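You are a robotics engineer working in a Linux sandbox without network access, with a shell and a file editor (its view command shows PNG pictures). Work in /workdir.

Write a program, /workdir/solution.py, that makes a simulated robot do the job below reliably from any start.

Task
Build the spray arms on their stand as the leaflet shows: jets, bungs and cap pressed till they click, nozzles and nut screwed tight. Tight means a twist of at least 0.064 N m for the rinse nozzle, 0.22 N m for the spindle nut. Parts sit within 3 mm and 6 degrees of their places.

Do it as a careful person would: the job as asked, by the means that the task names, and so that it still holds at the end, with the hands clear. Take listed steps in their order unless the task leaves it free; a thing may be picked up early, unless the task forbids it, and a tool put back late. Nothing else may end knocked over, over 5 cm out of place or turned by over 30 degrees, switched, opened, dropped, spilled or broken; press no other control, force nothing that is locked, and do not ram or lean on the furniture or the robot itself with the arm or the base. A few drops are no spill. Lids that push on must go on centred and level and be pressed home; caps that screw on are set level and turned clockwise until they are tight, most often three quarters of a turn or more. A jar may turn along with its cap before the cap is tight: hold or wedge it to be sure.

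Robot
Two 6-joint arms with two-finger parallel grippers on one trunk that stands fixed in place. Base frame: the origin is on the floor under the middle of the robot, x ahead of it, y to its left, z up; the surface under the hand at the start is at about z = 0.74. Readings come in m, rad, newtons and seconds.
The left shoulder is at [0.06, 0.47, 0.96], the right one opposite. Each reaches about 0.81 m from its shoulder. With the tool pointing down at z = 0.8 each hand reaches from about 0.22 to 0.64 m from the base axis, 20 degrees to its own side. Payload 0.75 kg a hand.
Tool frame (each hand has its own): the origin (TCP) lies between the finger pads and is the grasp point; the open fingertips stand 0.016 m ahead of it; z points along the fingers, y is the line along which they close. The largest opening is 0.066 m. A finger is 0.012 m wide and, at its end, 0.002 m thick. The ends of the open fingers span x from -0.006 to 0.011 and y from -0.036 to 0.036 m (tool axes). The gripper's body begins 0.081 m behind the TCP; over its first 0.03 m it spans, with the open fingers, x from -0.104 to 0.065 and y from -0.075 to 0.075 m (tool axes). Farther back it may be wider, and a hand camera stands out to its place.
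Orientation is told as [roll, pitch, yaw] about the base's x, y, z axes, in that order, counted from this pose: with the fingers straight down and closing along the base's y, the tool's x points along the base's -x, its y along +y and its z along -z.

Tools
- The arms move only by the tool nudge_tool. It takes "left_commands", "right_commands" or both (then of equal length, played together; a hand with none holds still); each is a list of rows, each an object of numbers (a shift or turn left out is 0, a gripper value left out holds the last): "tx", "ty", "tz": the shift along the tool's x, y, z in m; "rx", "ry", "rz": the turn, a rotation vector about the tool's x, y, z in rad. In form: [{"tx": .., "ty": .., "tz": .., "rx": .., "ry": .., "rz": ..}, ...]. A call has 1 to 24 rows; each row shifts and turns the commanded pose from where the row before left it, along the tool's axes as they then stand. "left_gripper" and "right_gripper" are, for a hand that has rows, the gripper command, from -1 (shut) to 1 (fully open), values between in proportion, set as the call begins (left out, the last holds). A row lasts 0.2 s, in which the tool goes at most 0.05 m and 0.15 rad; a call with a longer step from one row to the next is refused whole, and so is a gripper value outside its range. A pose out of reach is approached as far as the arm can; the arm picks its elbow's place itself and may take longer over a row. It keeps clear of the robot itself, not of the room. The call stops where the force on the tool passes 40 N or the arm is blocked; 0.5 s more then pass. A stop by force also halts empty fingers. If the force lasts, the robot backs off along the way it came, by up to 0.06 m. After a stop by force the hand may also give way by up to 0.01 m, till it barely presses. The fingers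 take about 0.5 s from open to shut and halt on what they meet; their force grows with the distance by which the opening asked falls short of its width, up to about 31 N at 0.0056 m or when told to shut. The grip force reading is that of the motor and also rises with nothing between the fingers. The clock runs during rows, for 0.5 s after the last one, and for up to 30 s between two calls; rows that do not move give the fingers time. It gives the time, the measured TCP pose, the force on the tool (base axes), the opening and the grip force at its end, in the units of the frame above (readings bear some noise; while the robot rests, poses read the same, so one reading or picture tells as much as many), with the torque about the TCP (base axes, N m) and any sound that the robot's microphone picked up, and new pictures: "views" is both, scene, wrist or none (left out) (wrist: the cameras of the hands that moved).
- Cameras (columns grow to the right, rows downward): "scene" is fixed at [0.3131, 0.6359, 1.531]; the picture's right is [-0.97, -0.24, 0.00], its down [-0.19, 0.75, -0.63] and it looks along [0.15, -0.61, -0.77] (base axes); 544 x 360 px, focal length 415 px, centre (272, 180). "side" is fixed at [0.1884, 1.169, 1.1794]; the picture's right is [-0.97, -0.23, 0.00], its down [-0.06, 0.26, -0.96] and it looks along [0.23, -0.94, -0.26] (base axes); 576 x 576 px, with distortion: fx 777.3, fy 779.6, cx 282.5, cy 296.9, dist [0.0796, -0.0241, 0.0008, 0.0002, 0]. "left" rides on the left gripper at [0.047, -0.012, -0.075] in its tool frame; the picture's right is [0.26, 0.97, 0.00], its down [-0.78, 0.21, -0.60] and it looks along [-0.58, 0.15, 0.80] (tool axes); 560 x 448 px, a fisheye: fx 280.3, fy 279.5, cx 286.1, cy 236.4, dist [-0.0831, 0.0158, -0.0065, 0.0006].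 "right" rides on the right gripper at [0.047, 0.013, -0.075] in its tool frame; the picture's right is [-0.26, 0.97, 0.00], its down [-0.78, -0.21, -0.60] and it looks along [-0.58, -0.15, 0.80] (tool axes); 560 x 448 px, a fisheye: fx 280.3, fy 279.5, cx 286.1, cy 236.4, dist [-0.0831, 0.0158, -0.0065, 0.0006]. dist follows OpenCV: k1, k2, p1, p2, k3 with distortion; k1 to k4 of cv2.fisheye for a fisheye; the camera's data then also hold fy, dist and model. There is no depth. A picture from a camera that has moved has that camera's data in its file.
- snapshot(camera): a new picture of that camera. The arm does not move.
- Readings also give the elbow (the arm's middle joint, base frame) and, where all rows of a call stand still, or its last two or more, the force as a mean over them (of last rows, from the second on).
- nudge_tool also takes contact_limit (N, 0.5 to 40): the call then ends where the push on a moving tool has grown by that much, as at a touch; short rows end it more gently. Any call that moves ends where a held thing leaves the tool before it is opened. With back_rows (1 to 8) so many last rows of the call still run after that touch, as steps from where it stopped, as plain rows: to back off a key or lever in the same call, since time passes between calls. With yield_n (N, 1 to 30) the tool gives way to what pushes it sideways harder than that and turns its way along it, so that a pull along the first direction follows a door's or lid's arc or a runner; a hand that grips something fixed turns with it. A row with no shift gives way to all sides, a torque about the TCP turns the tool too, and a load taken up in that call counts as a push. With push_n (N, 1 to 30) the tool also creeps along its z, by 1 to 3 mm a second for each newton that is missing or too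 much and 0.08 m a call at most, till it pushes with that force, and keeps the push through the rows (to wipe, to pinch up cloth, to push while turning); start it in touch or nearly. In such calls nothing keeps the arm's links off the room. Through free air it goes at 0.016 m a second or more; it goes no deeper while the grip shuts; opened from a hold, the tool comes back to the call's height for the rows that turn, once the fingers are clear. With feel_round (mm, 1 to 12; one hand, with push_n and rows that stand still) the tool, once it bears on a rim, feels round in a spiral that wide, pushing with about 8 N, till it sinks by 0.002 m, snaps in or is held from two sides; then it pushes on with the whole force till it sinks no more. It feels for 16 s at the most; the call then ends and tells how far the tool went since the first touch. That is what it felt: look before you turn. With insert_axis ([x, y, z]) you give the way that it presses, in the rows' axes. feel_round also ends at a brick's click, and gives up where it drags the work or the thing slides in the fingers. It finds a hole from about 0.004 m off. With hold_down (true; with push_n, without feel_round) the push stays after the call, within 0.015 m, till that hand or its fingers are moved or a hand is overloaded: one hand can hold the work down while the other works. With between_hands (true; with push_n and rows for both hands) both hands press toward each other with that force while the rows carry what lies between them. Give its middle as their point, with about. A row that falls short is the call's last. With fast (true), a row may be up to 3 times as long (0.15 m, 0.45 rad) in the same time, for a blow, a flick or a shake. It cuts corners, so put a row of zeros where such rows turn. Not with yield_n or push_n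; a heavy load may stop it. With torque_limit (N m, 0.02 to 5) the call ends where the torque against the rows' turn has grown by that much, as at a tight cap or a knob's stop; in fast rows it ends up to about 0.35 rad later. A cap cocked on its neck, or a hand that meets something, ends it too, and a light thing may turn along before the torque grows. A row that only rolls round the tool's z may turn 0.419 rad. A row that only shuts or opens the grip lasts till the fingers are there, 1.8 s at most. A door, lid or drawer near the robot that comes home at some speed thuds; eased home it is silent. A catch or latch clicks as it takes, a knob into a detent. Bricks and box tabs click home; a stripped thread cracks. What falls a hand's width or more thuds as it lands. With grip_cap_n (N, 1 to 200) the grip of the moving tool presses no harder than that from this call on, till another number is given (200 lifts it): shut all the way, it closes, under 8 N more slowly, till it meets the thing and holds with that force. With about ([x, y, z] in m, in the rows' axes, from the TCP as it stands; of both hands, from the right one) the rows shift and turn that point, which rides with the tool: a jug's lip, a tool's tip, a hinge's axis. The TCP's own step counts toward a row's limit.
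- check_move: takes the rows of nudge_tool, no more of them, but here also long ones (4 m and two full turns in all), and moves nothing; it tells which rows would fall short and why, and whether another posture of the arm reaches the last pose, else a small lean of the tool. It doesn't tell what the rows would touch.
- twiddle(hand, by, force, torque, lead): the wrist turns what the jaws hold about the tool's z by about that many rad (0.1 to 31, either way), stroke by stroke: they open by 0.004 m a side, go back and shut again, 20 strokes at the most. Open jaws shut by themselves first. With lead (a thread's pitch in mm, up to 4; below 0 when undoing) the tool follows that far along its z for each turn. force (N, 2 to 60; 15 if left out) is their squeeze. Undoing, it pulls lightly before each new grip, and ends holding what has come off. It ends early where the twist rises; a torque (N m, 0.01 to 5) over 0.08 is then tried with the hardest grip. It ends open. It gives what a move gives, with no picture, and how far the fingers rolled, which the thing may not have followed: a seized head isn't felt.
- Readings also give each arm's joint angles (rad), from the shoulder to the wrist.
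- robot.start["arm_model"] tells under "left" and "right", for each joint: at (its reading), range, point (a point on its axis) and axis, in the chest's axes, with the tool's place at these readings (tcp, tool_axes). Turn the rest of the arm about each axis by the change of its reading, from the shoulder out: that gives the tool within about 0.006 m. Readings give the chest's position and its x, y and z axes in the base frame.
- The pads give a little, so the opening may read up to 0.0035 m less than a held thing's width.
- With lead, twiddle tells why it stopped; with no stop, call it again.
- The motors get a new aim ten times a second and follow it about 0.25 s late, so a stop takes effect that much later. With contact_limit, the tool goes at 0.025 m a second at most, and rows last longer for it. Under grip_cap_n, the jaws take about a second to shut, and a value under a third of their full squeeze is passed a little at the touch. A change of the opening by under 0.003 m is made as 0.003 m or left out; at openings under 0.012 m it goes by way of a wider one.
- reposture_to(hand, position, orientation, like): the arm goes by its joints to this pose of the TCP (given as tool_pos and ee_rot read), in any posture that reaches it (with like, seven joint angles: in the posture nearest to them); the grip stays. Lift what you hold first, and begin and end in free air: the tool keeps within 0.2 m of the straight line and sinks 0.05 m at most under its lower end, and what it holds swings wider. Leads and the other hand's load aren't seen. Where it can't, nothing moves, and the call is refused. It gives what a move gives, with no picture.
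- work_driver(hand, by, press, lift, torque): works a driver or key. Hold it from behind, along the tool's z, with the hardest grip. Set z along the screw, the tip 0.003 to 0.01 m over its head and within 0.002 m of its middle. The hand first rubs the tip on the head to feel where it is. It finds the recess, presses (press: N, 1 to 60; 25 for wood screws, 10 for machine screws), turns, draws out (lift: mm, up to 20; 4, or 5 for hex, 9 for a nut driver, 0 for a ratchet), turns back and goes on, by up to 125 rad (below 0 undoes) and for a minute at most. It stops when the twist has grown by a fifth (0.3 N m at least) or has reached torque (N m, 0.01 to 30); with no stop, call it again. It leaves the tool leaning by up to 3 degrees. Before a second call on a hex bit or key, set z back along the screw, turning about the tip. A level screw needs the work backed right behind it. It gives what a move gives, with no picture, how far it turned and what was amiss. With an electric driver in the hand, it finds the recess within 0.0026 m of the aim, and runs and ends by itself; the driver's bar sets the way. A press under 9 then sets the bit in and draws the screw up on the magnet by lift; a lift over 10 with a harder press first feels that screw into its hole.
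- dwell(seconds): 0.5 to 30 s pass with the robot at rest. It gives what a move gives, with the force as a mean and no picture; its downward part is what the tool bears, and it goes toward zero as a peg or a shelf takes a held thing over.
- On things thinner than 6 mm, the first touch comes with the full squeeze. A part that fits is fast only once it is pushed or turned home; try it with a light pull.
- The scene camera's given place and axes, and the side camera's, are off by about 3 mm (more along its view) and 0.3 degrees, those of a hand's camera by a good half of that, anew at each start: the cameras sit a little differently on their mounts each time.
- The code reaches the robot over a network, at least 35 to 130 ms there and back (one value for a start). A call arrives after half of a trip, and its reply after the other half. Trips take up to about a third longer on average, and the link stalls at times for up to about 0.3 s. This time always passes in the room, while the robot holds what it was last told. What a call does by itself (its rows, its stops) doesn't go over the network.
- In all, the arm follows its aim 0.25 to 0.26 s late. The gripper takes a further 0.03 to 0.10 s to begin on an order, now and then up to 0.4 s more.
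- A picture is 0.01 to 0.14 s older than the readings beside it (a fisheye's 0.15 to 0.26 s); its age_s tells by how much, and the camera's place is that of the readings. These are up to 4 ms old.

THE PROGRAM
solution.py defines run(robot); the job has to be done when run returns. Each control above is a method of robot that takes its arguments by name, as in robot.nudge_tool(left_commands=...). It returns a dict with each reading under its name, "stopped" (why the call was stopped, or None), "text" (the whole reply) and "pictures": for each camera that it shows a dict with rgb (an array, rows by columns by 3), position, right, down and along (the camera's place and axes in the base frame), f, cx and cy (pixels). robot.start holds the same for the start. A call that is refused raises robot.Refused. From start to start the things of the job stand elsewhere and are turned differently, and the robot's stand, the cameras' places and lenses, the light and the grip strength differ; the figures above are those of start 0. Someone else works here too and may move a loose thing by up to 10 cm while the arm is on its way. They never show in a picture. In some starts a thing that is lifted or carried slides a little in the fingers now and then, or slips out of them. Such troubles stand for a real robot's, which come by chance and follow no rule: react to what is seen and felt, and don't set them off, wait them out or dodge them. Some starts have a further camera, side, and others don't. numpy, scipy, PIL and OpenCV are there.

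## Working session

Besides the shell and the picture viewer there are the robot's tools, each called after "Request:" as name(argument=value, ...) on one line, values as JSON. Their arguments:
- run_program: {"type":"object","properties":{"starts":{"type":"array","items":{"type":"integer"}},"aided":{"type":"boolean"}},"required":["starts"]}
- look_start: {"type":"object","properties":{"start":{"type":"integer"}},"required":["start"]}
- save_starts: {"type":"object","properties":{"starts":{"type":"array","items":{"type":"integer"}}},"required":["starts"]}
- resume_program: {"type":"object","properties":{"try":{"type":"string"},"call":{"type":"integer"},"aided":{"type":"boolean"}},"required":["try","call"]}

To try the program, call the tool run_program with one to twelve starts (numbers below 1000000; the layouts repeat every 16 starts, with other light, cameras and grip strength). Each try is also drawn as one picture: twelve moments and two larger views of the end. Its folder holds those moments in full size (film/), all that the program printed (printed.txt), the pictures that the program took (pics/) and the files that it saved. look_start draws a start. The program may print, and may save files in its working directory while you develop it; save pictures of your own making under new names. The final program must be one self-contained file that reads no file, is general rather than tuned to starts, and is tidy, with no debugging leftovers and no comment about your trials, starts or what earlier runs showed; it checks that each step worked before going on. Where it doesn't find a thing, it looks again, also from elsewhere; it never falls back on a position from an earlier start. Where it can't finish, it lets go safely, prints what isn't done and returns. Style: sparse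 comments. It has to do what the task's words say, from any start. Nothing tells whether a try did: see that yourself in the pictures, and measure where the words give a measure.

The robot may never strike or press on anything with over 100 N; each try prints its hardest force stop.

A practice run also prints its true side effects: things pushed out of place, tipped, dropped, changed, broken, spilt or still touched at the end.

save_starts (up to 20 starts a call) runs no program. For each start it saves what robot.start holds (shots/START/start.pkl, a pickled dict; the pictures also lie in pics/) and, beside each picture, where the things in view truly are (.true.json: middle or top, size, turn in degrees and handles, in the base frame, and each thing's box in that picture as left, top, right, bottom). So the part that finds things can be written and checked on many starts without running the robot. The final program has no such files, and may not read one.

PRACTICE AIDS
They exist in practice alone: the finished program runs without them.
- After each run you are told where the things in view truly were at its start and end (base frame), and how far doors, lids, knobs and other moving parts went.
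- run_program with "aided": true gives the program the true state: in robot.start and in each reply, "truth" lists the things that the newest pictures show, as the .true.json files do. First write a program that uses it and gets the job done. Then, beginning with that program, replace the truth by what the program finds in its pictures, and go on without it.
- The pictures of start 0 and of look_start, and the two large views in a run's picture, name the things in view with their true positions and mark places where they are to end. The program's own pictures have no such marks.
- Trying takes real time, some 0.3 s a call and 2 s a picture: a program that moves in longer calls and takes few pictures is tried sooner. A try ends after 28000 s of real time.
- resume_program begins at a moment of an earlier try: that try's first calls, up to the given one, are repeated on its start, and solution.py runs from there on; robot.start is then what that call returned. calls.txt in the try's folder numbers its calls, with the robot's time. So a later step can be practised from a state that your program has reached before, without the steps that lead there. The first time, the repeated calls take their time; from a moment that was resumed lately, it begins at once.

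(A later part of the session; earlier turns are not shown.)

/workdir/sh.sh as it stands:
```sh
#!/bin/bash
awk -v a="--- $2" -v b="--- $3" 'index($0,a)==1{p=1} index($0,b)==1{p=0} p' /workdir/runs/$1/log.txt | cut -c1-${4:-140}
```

```bash
cd /workdir; cat src/i_world.py; cat src/h_look.py
```

```text
class Goal:
    """A part's place on the stand: on the spindle, or in a hole of the bar that is its carrier."""

    def __init__(self, kind, z, yaw=0.0, x=0, carrier=None):
        self.kind, self.carrier = kind, carrier
        self.local = flat(x * MM, 0, z * MM, yaw)
        self.entry = kind.stem if carrier else SPINDLE - z * MM
        self.filled, self.done, self.proud, self.wound, self.tries = False, False, 0.0, 0.0, 0


def leaflet():
    wide, narrow = Goal(WIDE, 32), Goal(NARROW, 70, np.pi / 2)
    return [[Goal(RING, 24)], [wide],
            [Goal(JET, 10, x=k * x, carrier=wide) for x in (40, 72, 104) for k in (-1, 1)],
            [Goal(BUNG, 10, x=k * 136, carrier=wide) for k in (-1, 1)],
            [Goal(SPACER, 50)], [narrow],
            [Goal(NOZZLE, 6, x=k * x, carrier=narrow) for x in (58, 118) for k in (-1, 1)],
            [Goal(RING, 84)], [Goal(NUT, 92)], [Goal(CAP, 111)]]


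def hand_balls(opening, held=None):
    """Balls (x, y, z, radius in the tool's frame) that enclose the fingers, the gripper's body and what is held."""
    finger = [(x, side * (y + opening / 2 / MM), z, r) for side in (-1, 1) for z, y, r, xs in (
        (14.6, 1.1, 1.1, (-0.5, 3.4, 7.3)), (10, 2.4, 2.3, (-1.5, 3.3, 8)), (3, 4.4, 3.5, (-3, 2.5, 8)),
        (-6, 7, 5, (-5, 1.5, 8)), (-18, 9, 9, (-7, 0.5, 8)), (-34, 13, 12, (-12, -1, 11)),
        (-52, 13.5, 13, (-17, -1, 15)), (-70, 13.5, 13, (-17, -1, 15))) for x in xs]
    body = [(x, y, -91, 14) for x in np.linspace(-96, 57, 8) for y in np.linspace(-67, 67, 7)]
    balls = np.array(finger + body + [(47, -12, -80, 14), (47, 12, -80, 14), (0, 0, -150, 60), (0, 0, -200, 60)]) * MM
    if held:
        kind = held.kind
        xs = np.linspace(-0.5, 0.5, 15 if kind.length else 1) * kind.length
        centres = apply(held.T, np.outer(xs, EX) + EZ * kind.height / 2)
        balls = np.vstack([balls, np.c_[centres, 0.55 * max(kind.width, kind.height) + 0.1 * np.abs(xs)]])
    return balls


class World:
    """What is known of the table and the things on it."""

    CELL = 4 * MM
    XS, YS = np.arange(0.1, 0.95, CELL), np.arange(-0.75, 0.75, CELL)

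    def __init__(self):
        self.stand, self.trays, self.loose, self.phantoms, self.mishaps = None, [], [], [], []
        self.steps = leaflet()
        self.goals = [goal for step in self.steps for goal in step]
        self.inland = self.leeway = np.ones((len(self.XS), len(self.YS)), np.float32)

    def pose(self, goal):
        return (self.pose(goal.carrier) if goal.carrier else self.stand.T) @ goal.local

    def seated(self, goal):
        return Thing(goal.kind, raised(self.pose(goal), goal.proud))

    def columns(self, without=None):
        things = [self.stand] + self.trays + [self.seated(g) for g in self.goals if g.filled] + self.loose
        return np.vstack([np.zeros((0, 7))] + [t.columns() for t in things if t and t is not without])

    def floor(self, P, kind=None):
        """The height of the table, tray or plate, or of a ring's peg."""
        columns = np.vstack([thing.columns() for thing in [self.stand] + self.trays])
        broad = (columns[:, 4] > 50 * MM) | ((columns[:, 5] == 13 * MM) & (kind is RING))
        return np.where(beside(columns[broad], P) < 0, columns[broad, 6], TABLE).max(-1)

    def lookup(self, chart, P):
        i, j = (np.clip(np.round((P[..., k] - v[0]) / self.CELL), 0, len(v) - 1).astype(int)
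                for k, v in enumerate((self.XS, self.YS)))
        return chart[i, j]

    def map_table(self, eyes):
        """Charts how far each spot lies from the end of the bare table, and from what stands on its far side."""
        P = sheet(self.XS, self.YS, TABLE)
        (wood,), seen = chart(eyes, P, ["wood"])
        ours = beside(np.vstack([t.columns()[:1] for t in [self.stand] + self.trays]), P).min(-1) < 8 * MM
        other = ndimage.binary_opening(np.pad(((wood < 0.55) | (seen < 0.003)) & ~ours, 6, "edge"), np.ones((11, 11)))
        other = other[6:-6, 6:-6]
        tall = other & (P[..., 0] > 0.58) & (np.abs(P[..., 1]) < 0.4) | (P[..., 0] > 0.9) | (P[..., 1] < -0.64)
        self.inland, self.leeway = ((ndimage.distance_transform_edt(~m) - ndimage.distance_transform_edt(m)) * self.CELL
                                    for m in (other, tall))

    def clearance(self, T, balls, without=None):
        """The least gap between the balls, at each of the tool poses, and anything else."""
        C = (balls[:, :3] @ T[:, :3, :3].transpose(0, 2, 1) + T[:, None, :3, 3] + EZ * 2 * MM).astype(np.float32)
        radius, height = np.broadcast_to(np.float32(balls[:, 3]), C.shape[:2]), C[..., 2] - TABLE
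        trunk = np.minimum(outside(C[..., 0] - 0.19, C[..., 2] - 0.875), C[..., 0] - 0.157)
        gaps = np.minimum(np.minimum(height, trunk), self.lookup(self.leeway, C) + 0.3 * height + 10 * MM) - radius
        columns = self.columns(without)
        for column in columns[beside(columns, T[:, :3, 3]).min(0, initial=1) < 0.25]:
            near = C[..., 2] - radius < column[6] + 25 * MM
            P = C[near]
            gaps[near] = np.minimum(gaps[near], outside(beside(column[None], P)[:, 0], P[:, 2] - column[6]) - radius[near])
        return gaps.min(1)

    def dislike(self, T):
        """How much each of the tool poses resembles those in which something went wrong."""
        return sum((norm(T[:, :2, 3] - bad[:2, 3], axis=1) < 0.02) * np.exp(8 * ((T * bad)[:, :3, :3].sum((1, 2)) - 3))
                   for bad in self.mishaps[-6:])

    def caution(self, T):
        """How often something went wrong near each of the tool poses."""
        return sum(norm(T[:, :2, 3] - bad[:2, 3], axis=1) < 0.04 for bad in self.mishaps[-6:])

    def shade(self, eye):
        """Masks the fingers, and all that stands higher than a loose part."""
        solids = eye.arm.fingers(eye.opening)
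        for x, y, yaw, a, b, r, top in self.columns():
            if top > TABLE + 33 * MM:
                corners = np.stack(grid((-a - r, a + r), (-b - r, b + r), (TABLE + 25 * MM, top)), 1)
                C = apply(inv(eye.T) @ flat(x, y, 0, yaw), corners)
                solids += [C] * int(C[:, 2].min() > 5 * MM)
        eye.mask(solids)

    def fit_stand(self, eye, T, shift, sway=1.0, covers=(), without=None):
        """Fits the stand, with what is built on it, near the pose T. It may be off by shift, the camera by sway.

        The fit's frames are the poses of the stand and the bars as the arm finds them in its present posture.
        """
        filled = [g for g in self.goals if g.filled and g is not without]
        bars = [g for g in filled if g.kind.length]
        shapes = [kind.shape.with_parts((g.kind.shape, g.local[:3, 3] + EZ * g.proud) for g in filled
                                        if g.carrier is carrier and g not in bars)
                  for carrier, kind in [(None, STAND)] + [(g, g.kind) for g in bars]]

        def pose(x, k):
            S = inv(moved(eye.T, x[:6])) @ T @ flat(x[6], x[7], 0, x[8])
            return S @ bars[k - 1].local @ flat(*x[5 + 4 * k:9 + 4 * k]) if k else S

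        def others(x, k):
            return [(shape, pose(x, i)) for i, shape in enumerate(shapes) if i != k]

        sights = [Sight(eye, shape, lambda x, k=k: pose(x, k), lambda x, k=k: others(x, k) + list(covers))
                  for k, shape in enumerate(shapes)]
        spread = [2 * MM * sway] * 3 + [0.008 * sway] * 3 + [shift, shift, 6 * shift]
        fit = Fit(sights, spread + [0.5 * MM, 0.5 * MM, 1.2 * MM, 0.012] * len(bars)).search().refine()
        fit.T = T @ flat(fit.x[6], fit.x[7], 0, fit.x[8])
        fit.frames = {carrier: eye.T @ pose(fit.x, k) for k, carrier in enumerate([None] + bars)}
        fit.covers = others(fit.x, None)
        return fit

    def find_stand(self, eye, sway=1.0):
        """Its pose anywhere in the picture, turned the way nearest to how it last stood."""
        last = heading(self.stand.T[:3, 0]) if self.stand else 0.0
        fits = [self.fit_stand(eye, flat(*T[:3, 3], last + wrap(heading(T[:3, 0]) + k * np.pi / 2 - last, np.pi)),
                               5 * MM, sway) for T in plate_places([eye], STAND, 3) for k in (0, 1)]
        fit = max(fits, key=lambda fit: fit.share * (fit.count > 100))
        return Thing(STAND, fit.T) if fit.share > 0.62 and fit.count > 100 else None

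    def find_trays(self, eyes):
        def collars(views, kind, T):
            fit = fit_in(views, kind, T, (MM, MM, MM, 0.002, 0.002, 0.005), 600)
            return np.concatenate([s.hit[s.weight == 0.6] for s in fit.sights] + [[0]]).mean(), kind, fit.T

        found = []
        for T in plate_places(eyes, TRAY, 5):
            views = best_views(eyes, T[:3, 3], 3)
            rim = fit_in(views, TRAY, T, (4 * MM, 4 * MM, 2 * MM, 0.005, 0.005, 0.03))
            if rim.share > 0.72 and rim.count > 130 and all(norm(rim.T[:3, 3] - f[0][2][:3, 3]) > 0.15 for f in found):
                found.append([max((collars(views, kind, rim.T @ frame(R=spin(2, a))) for a in (0, np.pi)),
                                  key=lambda c: c[0]) for kind in TRAYS])
            if len(found) == 2:
                break
        best = max(([f[k] for f, k in zip(found, order)] for order in ((0, 1), (1, 0))), key=lambda c: sum(t[0] for t in c))
        if len(best) >= len(self.trays):
            self.trays = [Thing(kind, flat(*T[:2, 3], TABLE, heading(T[:3, 0]))) for _, kind, T in best]

    def find_bar(self, eyes, kind):
        fits = [fit_in(best_views(eyes, T[:3, 3], 3), kind, raised(T, self.floor(T[:3, 3]) - TABLE),
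                       (4 * MM, 4 * MM, 2 * MM, 0.02, 0.02, 0.03)) for T in plate_places(eyes, kind, 3)]
        fit = max(fits, key=lambda fit: fit.share * (fit.count > 150))
        return [Thing(kind, fit.T)] if fit.share > 0.75 and fit.count > 150 else []

    def find_round(self, eyes, kind, P, like, count):
        """Up to so many more parts of the kind on the sheet P; the doubtful ones come last."""
        allowed, found = (self.lookup(self.inland, P) > 5 * MM) & (np.abs(P[..., 1]) < 0.58), []
        for column in self.columns():
            if column[6] > TABLE + 17.5 * MM:
                allowed &= beside(column[None], np.float32(P))[..., 0] > 2 * MM
        charts = [lambda z=z: circle_scores(eyes, P + EZ * z * MM, kind) for z in {SPACER: [7], RING: [5, -5]}.get(kind, [])]
        for score in (make() for make in charts + [lambda: blob_scores(like, kind.width / 2 / (P[1, 0, 0] - P[0, 0, 0]))]):
            for p in peaks(score * allowed, 7, count + 4):
                sure = [part for _, part in found if part.trust]
                views = best_views(eyes, P[p], 3)
                if len(sure) == count:
                    return sure
                if score[p] < 0.15 or not views or any(
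                        norm((P[p] - t.middle)[:2]) < 0.45 * t.kind.width for t in sure + self.mistakes(kind)):
                    continue
                fit = identify(views, kind, P[p], self.floor(P[p], kind))
                part = Thing(kind, fit.T, int(credible(fit, kind))).rested()
                rivals = [t for _, t in found] + [t for t in self.loose if t.kind is kind]
                if ((credible(fit, kind, 0.15) or fit.cover > 0.3)
                        and all(norm(part.middle - t.middle) > 0.7 * kind.width for t in rivals)):
                    found.append((fit.score + part.trust, part))
        return [part for _, part in sorted(found, key=lambda f: -f[0])][:count]

    def mistakes(self, kind):
        return [thing for thing in self.phantoms if thing.kind is kind]

    def wanted(self, kind):
        return sum(g.kind is kind and not g.filled for g in self.goals)

    def find_parts(self, eyes):
        """Lists the loose parts anew."""
        self.loose = []
        for eye in eyes:
            self.shade(eye)
        for kind in (WIDE, NARROW):
            self.loose += self.find_bar(eyes, kind) if self.wanted(kind) else []
        P = sheet(np.arange(0.2, 0.8, 1.5 * MM), np.arange(-0.58, 0.58, 1.5 * MM), TABLE + 14 * MM)
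        kinds = [kind for kind in (JET, NOZZLE, CAP, NUT, BUNG, RING, SPACER) if self.wanted(kind)]
        for kind, like in zip(kinds, chart(eyes, P, [kind.colour for kind in kinds])[0]):
            self.loose += self.find_round(eyes, kind, P, like, self.wanted(kind))

    def find_again(self, eyes, part):
        """Replaces a loose part by what the pictures show at or near its place."""
        kind, (x, y, _) = part.kind, part.middle
        self.loose.remove(part)
        for eye in eyes:
            self.shade(eye)
        if kind.length:
            found = self.find_bar(eyes, kind)
        else:
            found = self.confirm(eyes, part)
            if not found:
                steps = np.arange(-0.13, 0.13, 1.5 * MM)
                P = sheet(x + steps, y + steps, TABLE + 14 * MM)
                for near in self.find_round(eyes, kind, P, chart(eyes, P, [kind.colour])[0][0], 1):
                    found = [near] if near.trust else self.confirm(eyes, near)
        self.loose += [Thing(kind, t.T, 2) for t in found]
        self.phantoms += [] if found else [part]

    def confirm(self, eyes, part):
        kind, point = part.kind, part.middle
        fit = identify(eyes, kind, point, self.floor(point, kind), part.T[:3, 2])
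        if fit.share < 0.72:
            fit = max(fit, identify(eyes, kind, point, self.floor(point), leaning=True), key=lambda fit: fit.score)
        seen = Thing(kind, fit.T).rested()
        alone = all(norm(seen.middle - other.middle) > 0.4 * (kind.width + other.kind.width) for other in self.loose
                    if other.trust and not other.kind.length)
        return [seen] if credible(fit, kind, 0.08) and alone else []


def credible(fit, kind, mercy=0.0):
    return fit.count > 25 and fit.share > 0.68 - mercy and fit.cover > (-0.4 if kind is SPACER else 0.15) - 2 * mercy
def sheet(xs, ys, z):
    return np.stack(np.meshgrid(xs, ys, [z], indexing="ij"), -1)[:, :, 0]


def peaks(score, size, count):
    found = np.argwhere(score == ndimage.maximum_filter(score, size))
    return [tuple(p) for p in found[np.argsort(-score[tuple(found.T)])[:count]]]


def plate_places(eyes, kind, count, cell=4 * MM):
    """Likely poses of a flat oblong that shows more of its tint than what lies round it."""
    P = sheet(np.arange(0.2, 0.9, cell), np.arange(-0.7, 0.7, cell), TABLE + kind.height + 2 * MM)
    slope, views = 0, 1e-6
    for eye in eyes:
        uv = eye.project(P)
        colour = cv2.GaussianBlur(np.log(eye.sample(eye.rgb, uv) + 8) @ np.float32(kind.colour), (0, 0), 1.0)
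        seen = cv2.erode((eye.sample(eye.room, uv) > 1).astype(np.uint8), np.ones((3, 3)))[..., None]
        g = np.stack(np.gradient(colour), -1) * seen
        slope, views = slope + g / (norm(g, axis=2, keepdims=True) + 0.015), views + seen
    slope = cv2.GaussianBlur((slope / views).astype(np.float32), (0, 0), 1.2)
    half = kind.length / 2, kind.width / 2
    best, turned = np.zeros(P.shape[:2]), np.zeros(P.shape[:2])
    for yaw in np.arange(0, np.pi / (2 if half[0] == half[1] else 1), 3 * DEG):
        score = np.zeros(P.shape[:2], np.float32)
        for k in range(4):
            out, side = along(yaw + k * np.pi / 2)[:2], along(yaw + (k + 1) * np.pi / 2)[:2]
            inward = slope @ np.float32(-out / 40)
            for s in np.linspace(-0.85, 0.85, 10):
                offset = out * half[k % 2] + s * side * half[1 - k % 2]
                score += np.roll(inward, np.round(-offset / cell).astype(int), (0, 1))
        turned[score > best] = yaw
        best = np.maximum(best, score)
    return [flat(*P[p][:2], TABLE, turned[p]) for p in peaks(best, 15, count)]


def best_views(eyes, point, count):
    """The pictures that show the point, the nearest and steepest first."""
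    def worth(eye):
        d = eye.T[:3, 3] - point
        room = eye.sample(eye.room, eye.project(point))[0] * norm(d) / eye.f[0]
        return min(room / (25 * MM), 1) * d[2] / (d @ d) * (apply(inv(eye.T), point)[2] > 0)
    return [eye for eye in sorted(eyes, key=worth)[::-1][:count] if worth(eye) > 0]


def fit_in(eyes, kind, T, spread, tries=2500):
    """Fits a thing's pose to several pictures, each of which may be off a little."""
    def pose(x):
        return moved(T @ kind.middle, x) @ inv(kind.middle)

    def sight(eye, k):
        camera = inv(eye.T)
        return Sight(eye, kind.shape, lambda x: camera @ pose(x[:6] + np.r_[x[k:k + 2], 0, 0, 0, 0]))

    play = [0.7 * MM if len(eyes) > 1 else 1e-6] * 2 * len(eyes)
    fit = Fit([sight(eye, 6 + 2 * k) for k, eye in enumerate(eyes)], np.r_[spread, play]).search(tries=tries).refine()
    fit.T = pose(fit.x[:6])
    return fit


def ramp(v, low, high):
    return np.clip((v - low) * (1 / (high - low)), 0, 1)


def colour_gain(seen):
    """The gain for each colour that gives the stand's plate its usual look; seen pairs pictures with the stand in them."""
    P = np.stack(grid(*[np.linspace(-0.1, 0.1, 15)] * 2, [6 * MM]), 1)
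    spots = [(eye, eye.project(apply(stand.T, P))) for eye, stand in seen]
    found = np.vstack([eye.sample(eye.rgb, uv)[eye.clear(uv)] for eye, uv in spots])
    return (np.array([130, 140, 146]) / (np.median(found, 0) + 8)).astype(np.float32)


def likeness(colours, rgb, gain):
    """How much each pixel looks like each of the named colours, from 0 to 1."""
    r, g, b = (np.log((rgb[..., k] + 8) * gain[k]) for k in range(3))
    red, yellow, glare = r - g, g - b, ramp(rgb[..., 1], 228, 250)
    grey = ramp(r - b, 0.28, 0.16) * ramp(r - b, -0.1, -0.03) * ramp(np.abs(red), 0.2, 0.1)
    bright = np.maximum(glare, ramp(g, 5.15, 5.3) * ramp(r - b, -0.35, -0.25)) * ramp(yellow, 0.15, 0.08)
    rules = {
        "blue": lambda: ramp(b - r, 0.25, 0.6) * ramp(yellow, -0.1, -0.25),
        "red": lambda: ramp(red, 0.4, 0.7),
        "brass": lambda: ramp(yellow, 0.3, 0.55) * ramp(red, -0.15, -0.05) * ramp(red, 0.6, 0.45),
        "black": lambda: (ramp(r - b, 0.42, 0.28) * ramp(r - b, -0.1, -0.03) * ramp(np.abs(red), 0.22, 0.14)
                          * ramp(g + r - b, 5.35, 5.15) * (1 - glare)),
        "grey": lambda: np.maximum(grey, bright),
        "white": lambda: np.maximum(grey * ramp(g, 4.85, 5.1), bright),
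        "wood": lambda: np.maximum(ramp(yellow, 0.09, 0.16) * ramp(g, 4.1, 4.4), 0.8 * ramp(rgb[..., 1], 246, 252))}
    return [rules[colour]() for colour in colours]


def weights(eye, P):
    """Where a sheet of points lies in the picture, and how well it is seen there."""
    uv, d = eye.project(P[::4, ::4]), eye.T[:3, 3] - P[::4, ::4]
    coarse = np.float32(np.dstack([uv, (0.2 * d[..., 2] / (d * d).sum(-1)) ** 2]))
    fine = cv2.warpAffine(coarse, np.eye(2, 3) * 4, P.shape[1::-1], borderMode=cv2.BORDER_REPLICATE)
    return fine[..., :2], fine[..., 2] * (eye.sample(eye.room, fine[..., :2]) > 3)


def chart(eyes, P, colours):
    """The likeness of a sheet of points to each colour, as a mean over the pictures, and how well they are seen."""
    total, weight = np.zeros((len(colours),) + P.shape[:2], np.float32), 1e-4
    for eye in eyes:
        uv, w = weights(eye, P)
        seen, weight = w > 0.003, weight + w * (w > 0.003)
        for layer, like in zip(total, likeness(colours, eye.sample(eye.rgb, uv)[seen], eye.arm.gain)):
            layer[seen] += w[seen] * like
    return total / weight, weight


def disc(radius, size):
    steps = np.arange(-size, size + 1)
    return np.clip(radius + 0.5 - np.hypot(*np.meshgrid(steps, steps)), 0, 1).astype(np.float32)


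def blob_scores(like, radius):
    """How much each cell of a chart looks like the middle of a spot of this radius."""
    inner, outer = (disc(r, int(radius) + 7) for r in (0.9 * radius, radius + 6))
    outer -= disc(radius + 2, int(radius) + 7)
    return cv2.filter2D(like, -1, inner / inner.sum() - 0.8 * outer / outer.sum())


def circle_scores(eyes, P, kind):
    """How much the sheet looks like the rim and the bore of the kind's top."""
    cell, field, weight = P[1, 0, 0] - P[0, 0, 0], 0, 0.05
    for eye in eyes:
        uv, w = weights(eye, P)
        gx, gy = np.gradient(eye.sample(eye.tone[..., 1], uv))
        field, weight = field + w * (gx + 1j * gy) ** 2 / (gx * gx + gy * gy + 60), weight + w
    steps = np.arange(-int(kind.width / cell), int(kind.width / cell) + 1) * cell
    z = steps[:, None] + 1j * steps + 1e-9
    rims = sum(np.exp(-((np.abs(z) - d / 2) / cell) ** 2) / d for d in (kind.width, kind.bore))
    kernel, field = rims / rims.sum() * (z / np.abs(z)) ** 2, field / weight
    return cv2.filter2D(field.real, -1, kernel.real) + cv2.filter2D(field.imag, -1, kernel.imag)


def postures(kind, leaning=False):
    """The ways in which a round part can rest on a floor, or else lean on something: attitudes and the middle's heights."""
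    if leaning:
        tilts = np.arange(1, 5 if kind.bore else 8) * np.pi / 8
    else:
        tilts = [0.0] + ([] if kind.bore else [np.pi]) + ([np.pi / 2] if kind.height > 0.7 * kind.width else [])
    return [(spin(2, a) @ spin(1, tilt), (kind.width * np.sin(tilt) + kind.height * abs(np.cos(tilt))) / 2)
            for tilt in tilts for a in np.arange(12 if 0 < tilt < np.pi else 1) * np.pi / 6]


def silhouette(eye, kind, T, P):
    origin = apply(inv(T), eye.T[:3, 3])
    behind = 2 * apply(inv(T), P.reshape(-1, 3)) - origin
    return np.float32(kind.shape.hides(origin, np.float32(behind)).reshape(P.shape[:2]))


def identify(eyes, kind, point, floor, known=None, leaning=False):
    """The best fit of a loose round part near the point, over its postures; known is its axis as last seen."""
    reach, cell = 14 if leaning else 8, 1.25 * MM
    steps = np.arange(-22 - reach, 23 + reach) * cell
    P = sheet(point[0] + steps, point[1] + steps, floor + 10 * MM)
    cues = []
    for eye in eyes:
        uv = eye.project(P)
        cues.append((likeness([kind.colour], eye.sample(eye.rgb, uv), eye.arm.gain)[0] - 0.35) * (eye.sample(eye.room, uv) > 1))

    def guess(R, height):
        T = frame((point[0], point[1], floor + height), R) @ inv(kind.middle)
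        score = sum(cv2.matchTemplate(cue, silhouette(eye, kind, T, P[reach:-reach, reach:-reach]), cv2.TM_CCORR)
                    for eye, cue in zip(eyes, cues))
        shift = np.array(np.unravel_index(score.argmax(), score.shape)) - reach
        return score.max(), moved(T, np.r_[shift * cell * (not kind.bore or R[2, 2] < 0.99), 0, 0, 0, 0])

    def fitted(T, spread):
        fit = fit_in(eyes, kind, T, spread, 600)
        fit.cover = sum((cue * silhouette(eye, kind, fit.T, P)).sum() for eye, cue in zip(eyes, cues)) / full
        fit.score = fit.share + 0.4 * np.clip(fit.cover, -0.5, 1.5) - 0.12 * (T[2, 2] < 0.5 and not kind.stem and not leaning)
        fit.score += 0.06 * (known is not None and known @ fit.T[:3, 2] > 0.8) - 0.06 * leaning
        return fit

    def best(fits):
        return max(fits, key=lambda fit: fit.score)

    guesses = [T for _, T in sorted((guess(*posture) for posture in postures(kind, leaning)), key=lambda g: -g[0])]
    standing, lying = ([T for T in guesses if (abs(T[2, 2]) > 0.5) == up] for up in (True, False))
    full = 1 + 0.65 * sum((silhouette(eye, kind, standing[0], P) * (cue != 0)).sum() for eye, cue in zip(eyes, cues))
    if leaning:
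        alike = itertools.groupby(sorted(guesses, key=lambda T: round(T[2, 2], 2)), lambda T: round(T[2, 2], 2))
        return best(fitted(T, (3 * MM,) * 3 + (0.15,) * 3) for _, some in alike for T in list(some)[:4])
    shift = (3 * MM if kind.bore else 2 * MM,) * 2 + (1.3 * MM,)
    fits = [fitted(T, shift + (0.1, 0.1, 0.2)) for T in lying[:2]]
    if kind.stem:
        head = frame(EZ * (kind.height + kind.stem) / 2)
        fits.append(fitted(best(fits).T @ head @ frame(R=spin(0, np.pi)) @ inv(head), shift + (0.1, 0.1, 0.2)))
    return best(fits + [fitted(T, shift + (0.06, 0.06, 0.001)) for T in standing])
```

```bash
cd /workdir; ./sh.sh 032_start6 s001 s002 700 | grep -v "^  *fit"; ./sh.sh 032_start6 s004 s005 170; ./sh.sh 032_start6 s005 s019 400 | grep -E "^pick|^---|=>|^inspect|->.*\(|^search|^  [a-z]+\(|^set_down|^place" | grep -v "^---"; ls runs/032_start6 | head -30
```

```text
--- s001 call 0 t 0 cpu 1
survey   @0 0s
  stand stand(503,-14,743 t0 h-62 tr1) trays [tray(489,-278,742 t0 h-0 tr1),tray(489,280,742 t0 h0 tr1)]
  wide arm(489,333,753 t0 h0 tr1) narrow arm(488,-338,751 t1 h-0 tr1) jet(377,247,751 t90 h99 tr1) jet(415,221,755 t0 h0 tr1) jet(515,221,755 t0 h0 tr1) jet(465,221,755 t0 h-0 tr1) jet(482,400,746 t90 h173 tr1) nozzle(399,-297,754 t0 h0 tr1) nozzle(389,-220,755 t0 h0 tr1) nozzle(560,-395,750 t0 h-0 tr1) nozzle(391,-388,748 t0 h-0 tr1) cap(550,-273,750 t0 h-0 tr1) nut(607,-223,751 t0 h0 tr1) bung(582,164,749 t0 h-0 tr1) bung(510,414,750 t90 h84 tr1) ring(490,-217,754 t0 h0 tr1) ring(490,-272,754 t0 h0 tr1) spacer(550,-217,752 t0 h-0 tr1)
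--- s004 call 69 t 183 cpu 35
pick L wide arm(489,333,753 t0 h0 tr1) 0  @69 183s
  fit#9 pick 0.96 182 [-0.2  0.1 -0.5  1.  -3.2 -1.4] 
  settle [-0.   1.3  1.3] [-0.8 -0.2 -0. ]
  grip 22.0 w32.0 g28 F[-1.  1.  4.]
  fit#10 check_held 0.98 167 [ 0.3  0.  -0.1  4.8 -2.3  1.1] 
  -> True [497,332,798 y-0 t1] cost 0.1
place L goal wide arm x0 z32  @75 198s
  fit#11 check_held 0.96 164 [-0.  -0.   0.   7.8  0.6  0.7] 
  fit#12 fit_stand 0.89 243 [-0.1  0.6  0.4 -0.   0.4 -0.3  0.7  0.   1. ] 
  insert L goal wide arm x0 z32 [397,14,772 y-82 t0] False  @77 205s
    settle [-4.3  1.1  0.3] [-1.5  3.5 -1.1] [-3.2  3.1 -5.1]
    !! Trouble something is in the left hand's way
recover   @80 211s
  set_down L [wide arm(489,333,752 t0 h-0 tr1)]  @82 213s
    fit#13 check_held 0.99 169 [ 0.  -0.  -0.  -0.1 -0.4 -0.4] 
    settle [-2.9  0.8 -0.3] [-1.   0.1 -1.6]
    grip 41.5 w41.9 g0 F[-2.  2.  0.]
inspect wide arm(489,333,752 t0 h-0 tr0)  @87 224s
  -> [wide arm(490,333,752 t0 h0 tr2)] 
pick L wide arm(490,333,752 t0 h0 tr2) 0  @89 233s
place L goal wide arm x0 z32  @95 245s
    => filled True done True proud 0.0 [([397.0, 14.0, 781.0], 0, 98.0)]
pick L jet(415,221,755 t0 h0 tr1) 0  @106 267s
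place L goal jet x-104 z10  @111 284s
    => filled True done True proud 0.0 [([382.0, 117.0, 793.0], 0, 149.0)]
pick L jet(515,221,755 t0 h0 tr1) 0  @122 305s
place L goal jet x-72 z10  @127 319s
    => filled True done True proud 0.0 [([387.0, 85.0, 793.0], 0, 138.0)]
pick L jet(465,221,755 t0 h-0 tr1) 0  @138 340s
place L goal jet x-40 z10  @142 351s
    => filled True done True proud 0.0 [([393.0, 53.0, 793.0], 0, 18.0)]
pick L jet(377,247,751 t90 h99 tr1) 63  @153 372s
place L goal jet x40 z10  @158 386s
    => filled True done True proud 0.0 [([403.0, -26.0, 793.0], 0, -138.0)]
pick L jet(482,400,746 t90 h173 tr1) 54  @169 411s
set_down L [jet(376,332,752 t90 h-120 tr0)]  @174 426s
inspect jet(376,332,752 t90 h-120 tr0)  @179 438s
  -> [jet(378,332,750 t90 h-119 tr2)] 
pick L jet(378,332,750 t90 h-119 tr2) 64  @182 450s
place L goal jet x72 z10  @186 459s
    => filled True done False proud 0.0 [([408.0, -58.0, 792.0], 0, -80.0)]
    => filled True done False proud 0.0 [([408.0, -58.0, 792.0], 0, -81.0)]
    => filled True done True proud 0.0 [([408.0, -58.0, 792.0], 0, -80.0)]
search   @230 545s
search   @251 624s
search   @272 716s
calls.txt
f008_behold.jpg
f019_behold.jpg
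f025_behold.jpg
f031_behold.jpg
f037_behold.jpg
f043_behold.jpg
f052_behold.jpg
f055_behold.jpg
f058_behold.jpg
film
film.png
log.txt
pics
printed.txt
s001.pkl
s002.pkl
s003.pkl
s004.pkl
s005.pkl
s006.pkl
s007.pkl
s008.pkl
s009.pkl
s010.pkl
s011.pkl
s012.pkl
s013.pkl
s014.pkl
s015.pkl
```

```bash
cd /workdir; ./sh.sh 032_start6 s013 s018 200 | tail -48; cat t1.py; cat off.py; grep -n "jet" runs/032_start6/printed.txt | head
```

```text
  lead [ 0.6 -0.3 -1.1] w13.8 g25 F[ 0.  0. 19.]
  lead [ 0.1 -0.1 -0.2] w13.8 g25 F[-1. -0. 26.]
  lead [-0.1  0.  -0.1] w13.8 g25 F[ 3. -6. 32.]
  lead [-0.5  0.   0.5] w13.8 g24 F[0. 1. 4.]
  heard snap stopped None @199
  grip 23.3 w23.7 g0 F[0. 0. 2.]
  examine L goal jet x72 z10  @200 490s
    fit#51 fit_stand 0.87 396 [ 0.5 -0.3 -0.4  1.9  5.7 -0.6 -0.4 -0.4  0.7] [ 0.5  0.2 -1.2  2.9]
    fit#52 behold 0.95 55 [ 0.   0.  -2.4  0.6  1.2  0. ] 
    => filled True done False proud 0.0 [([408.0, -58.0, 792.0], 0, -80.0)]
--- s014 call 201 t 493 cpu 59
press_again goal jet x72 z10  @201 493s
  fit#53 fit_stand 0.89 444 [-0.3 -0.2  0.3 -1.2 -1.   0.8 -0.2  0.3 -0.9] [ 0.5 -0.1 -1.5  4.7]
  grip 0.0 w0.0 g22 F[-3. -2.  1.]
  settle [-1.7 -1.9 -1.7] [ 1.4 -0.3  0.2] [ 0.4 -0.3  1.2]
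  lead [ 1.2  1.3 -3.6] w0.0 g22 F[-2. -2.  3.]
  lead [ 0.2  0.2 -0.4] w0.0 g22 F[ 1.  1. 17.]
  lead [-0.   0.1 -0.1] w0.0 g22 F[-0.  1. 24.]
  lead [ 0.1  0.1 -0.2] w0.0 g22 F[-1.  0. 30.]
  lead [0. 0. 0.] w0.0 g22 F[ 2.  2. 36.]
  lead [-0.4 -0.3  0.5] w0.0 g21 F[-1. -0.  2.]
  examine R goal jet x72 z10  @215 521s
    fit#54 fit_stand 0.84 450 [-0.1  0.4 -0.4 -5.3 -1.1 -0.8  0.4  0.1  3.6] [ 0.2 -0.2 -0.9 -4.3]
    fit#55 behold 0.97 57 [ 0.1  0.1 -0.6 -1.1  2.3 -0. ] 
    => filled True done False proud 0.0 [([408.0, -58.0, 792.0], 0, -81.0)]
--- s015 call 216 t 523 cpu 60
press_again goal jet x72 z10  @216 523s
  fit#56 fit_stand 0.88 430 [-0.1 -0.3  0.1 -1.7 -1.8  1.3 -0.3  0.2 -2.8] [ 0.7 -0.2 -1.6  2.1]
  grip 0.0 w0.0 g22 F[-3. -4.  1.]
  settle [ 0.  -1.7  0.5] [-0.5 -2.5  0.5] [-1.1  0.2 -1.4] [ 0.8  0.8 -1.3]
  lead [ 0.3 -0.1 -6.5] w0.0 g22 F[-4. -4.  2.]
  lead [ 0.1  0.1 -0.2] w0.0 g22 F[-0. -1. 17.]
  lead [ 0.1  0.1 -0.1] w0.0 g22 F[ 1. -0. 23.]
  lead [-0.1  0.  -0.1] w0.0 g22 F[ 0.  2. 29.]
  lead [ 0.2 -0.   0. ] w0.0 g22 F[ 2.  3. 33.]
  lead [-0.  -0.1  0.3] w0.0 g22 F[-0.  0.  6.]
  examine R goal jet x72 z10  @229 543s
    fit#57 fit_stand 0.85 456 [-0.1  0.4  0.1 -5.4 -1.2 -0.5  0.4  0.   2.4] [ 0.1 -0.2 -0.8 -1.7]
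    fit#58 behold 0.98 58 [ 0.1  0.1 -0.6 -1.3  3.1 -0. ] 
    => filled True done True proud 0.0 [([408.0, -58.0, 792.0], 0, -80.0)]
--- s016 call 230 t 545 cpu 61
search   @230 545s
  stand stand(398,14,743 t0 h-82 tr1) trays [tray(491,-281,742 t0 h-0 tr1),tray(489,281,742 t0 h-0 tr1)]
  narrow arm(489,-337,749 t0 h-0 tr1) jet(444,392,747 t90 h-46 tr1) nozzle(391,-391,748 t0 h-0 tr1) nozzle(389,-219,756 t0 h0 tr1) nozzle(560,-395,750 t0 h-0 tr1) nozzle(399,-297,752 t0 h-0 tr0) cap(5
--- s017 call 251 t 624 cpu 77
search   @251 624s
  stand stand(398,15,743 t0 h-82 tr1) trays [tray(490,-282,742 t0 h0 tr1),tray(489,281,742 t0 h-0 tr1)]
  narrow arm(489,-338,751 t1 h-0 tr1) jet(444,393,746 t90 h-44 tr1) nozzle(399,-297,754 t0 h0 tr1) nozzle(389,-220,755 t0 h-0 tr1) nozzle(560,-396,750 t0 h-0 tr1) nozzle(391,-388,748 t0 h0 tr1) cap(55
from off import *
import time
m=module(); ims=[]
for run,n in(('028_start8',61),('028_start15',42)):
    job,m=replay(run,n,m,700); w=job.world
    part=[p for p in w.loose if not p.trust][0]; t0=time.time(); k=len(w.loose); job.inspect(part); print(nice(m,part),'->',[nice(m,p) for p in w.loose[k-1:]],time.time()-t0)
    f=m.identify(job.eyes,part.kind,part.middle,w.floor(part.middle),None,True); th=m.Thing(part.kind,f.T); print(f.share,f.cover,f.count,nice(m,th))
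    ims+=[draw(m,e,th) for e in job.eyes]
cv2.imwrite('/tmp/a.png',np.hstack(ims))
import json,glob,re,ld,pickle,numpy as np,cv2,importlib.util,subprocess
def module():
    subprocess.run('cat src/[a-y]*.py > /tmp/cur.py',shell=True,cwd='/workdir')
    spec=importlib.util.spec_from_file_location('cur','/tmp/cur.py'); m=importlib.util.module_from_spec(spec); spec.loader.exec_module(m); return m
class Fake:
    def __init__(s,start): s.start=start
def replay(run,n,m=None,after=0):
    """job at state n whose travel returns the recorded picture nearest to the goal"""
    m=m or module(); job,_=ld.load(run,n,m); st=pickle.load(open('/workdir/shots/0/start.pkl','rb'))
    nominal={s:m.Arm(Fake(st),s).mount for s in('left','right')}; P=[]
    for f in glob.glob(f'/workdir/runs/{run}/pics/*.json'):
        g=re.search(r'/(\d+)_(left|right)',f)
        if g and int(g.group(1))>after:
            d=json.load(open(f)); arm=job.arms[g.group(2)=='right']; q=arm.chain.joints(m.camera_pose(d)@m.inv(nominal[arm.side])); P.append((int(g.group(1)),arm,q,arm.pose_at(q),d,f))
    def eye(p,opening):
        k,arm,q,T,d,f=p; d=dict(d,rgb=cv2.imread(f[:-4]+'png')[:,:,::-1].copy()); arm.q=q; arm.opening=opening; arm.reply={'pictures':{arm.side:d}}; e=arm.eye(); e.k_pic=k; return e
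    def travel(arm,goal,opening=None,look=True):
        cost=lambda p:np.linalg.norm(m.gap(p[3],goal)*[1,1,1,.1,.1,.1])+1e-6*p[0]
        p=min((p for p in P if p[1] is arm),key=cost); print('   pic',p[0],'off %.1f'%(cost(p)*1e3)); job.eyes.append(eye(p,opening or arm.opening)); return job.eyes[-1]
    job.travel=travel; job.eyes=[]; job.pic=lambda k,o=.066:eye([p for p in P if p[0]==k][0],o); return job,m
def nice(m,v): return '%s(%.0f,%.0f,%.0f t%.0f h%.0f tr%d)'%(v.kind.name,*v.middle*1e3,np.arccos(np.clip(v.T[2,2],-1,1))/m.DEG,m.heading(v.T[:3,2])/m.DEG,v.trust)
def draw(m,eye,thing,size=300):
    o=m.apply(m.inv(thing.T),eye.T[:3,3]); P=thing.kind.shape.edges(o)[0]; P=P[~thing.kind.shape.hides(o,P)]; U=eye.project(m.apply(thing.T,P)); c=U.mean(0).astype(int); r=55
    im=np.pad(eye.rgb,((r,r),(r,r),(0,0)))[c[1]:c[1]+2*r,c[0]:c[0]+2*r,::-1]; s=size/2/r; im=cv2.resize(im,(size,size),interpolation=cv2.INTER_CUBIC)
    for uv in U: cv2.circle(im,tuple(np.round((uv-c+r+.5)*s).astype(int).tolist()),1,(0,230,0),-1)
    return im
1:undone ['jet', 'bung', 'bung', 'spacer', 'narrow arm', 'nozzle', 'nozzle', 'nozzle', 'nozzle', 'ring', 'nut', 'cap'] t 1028
```

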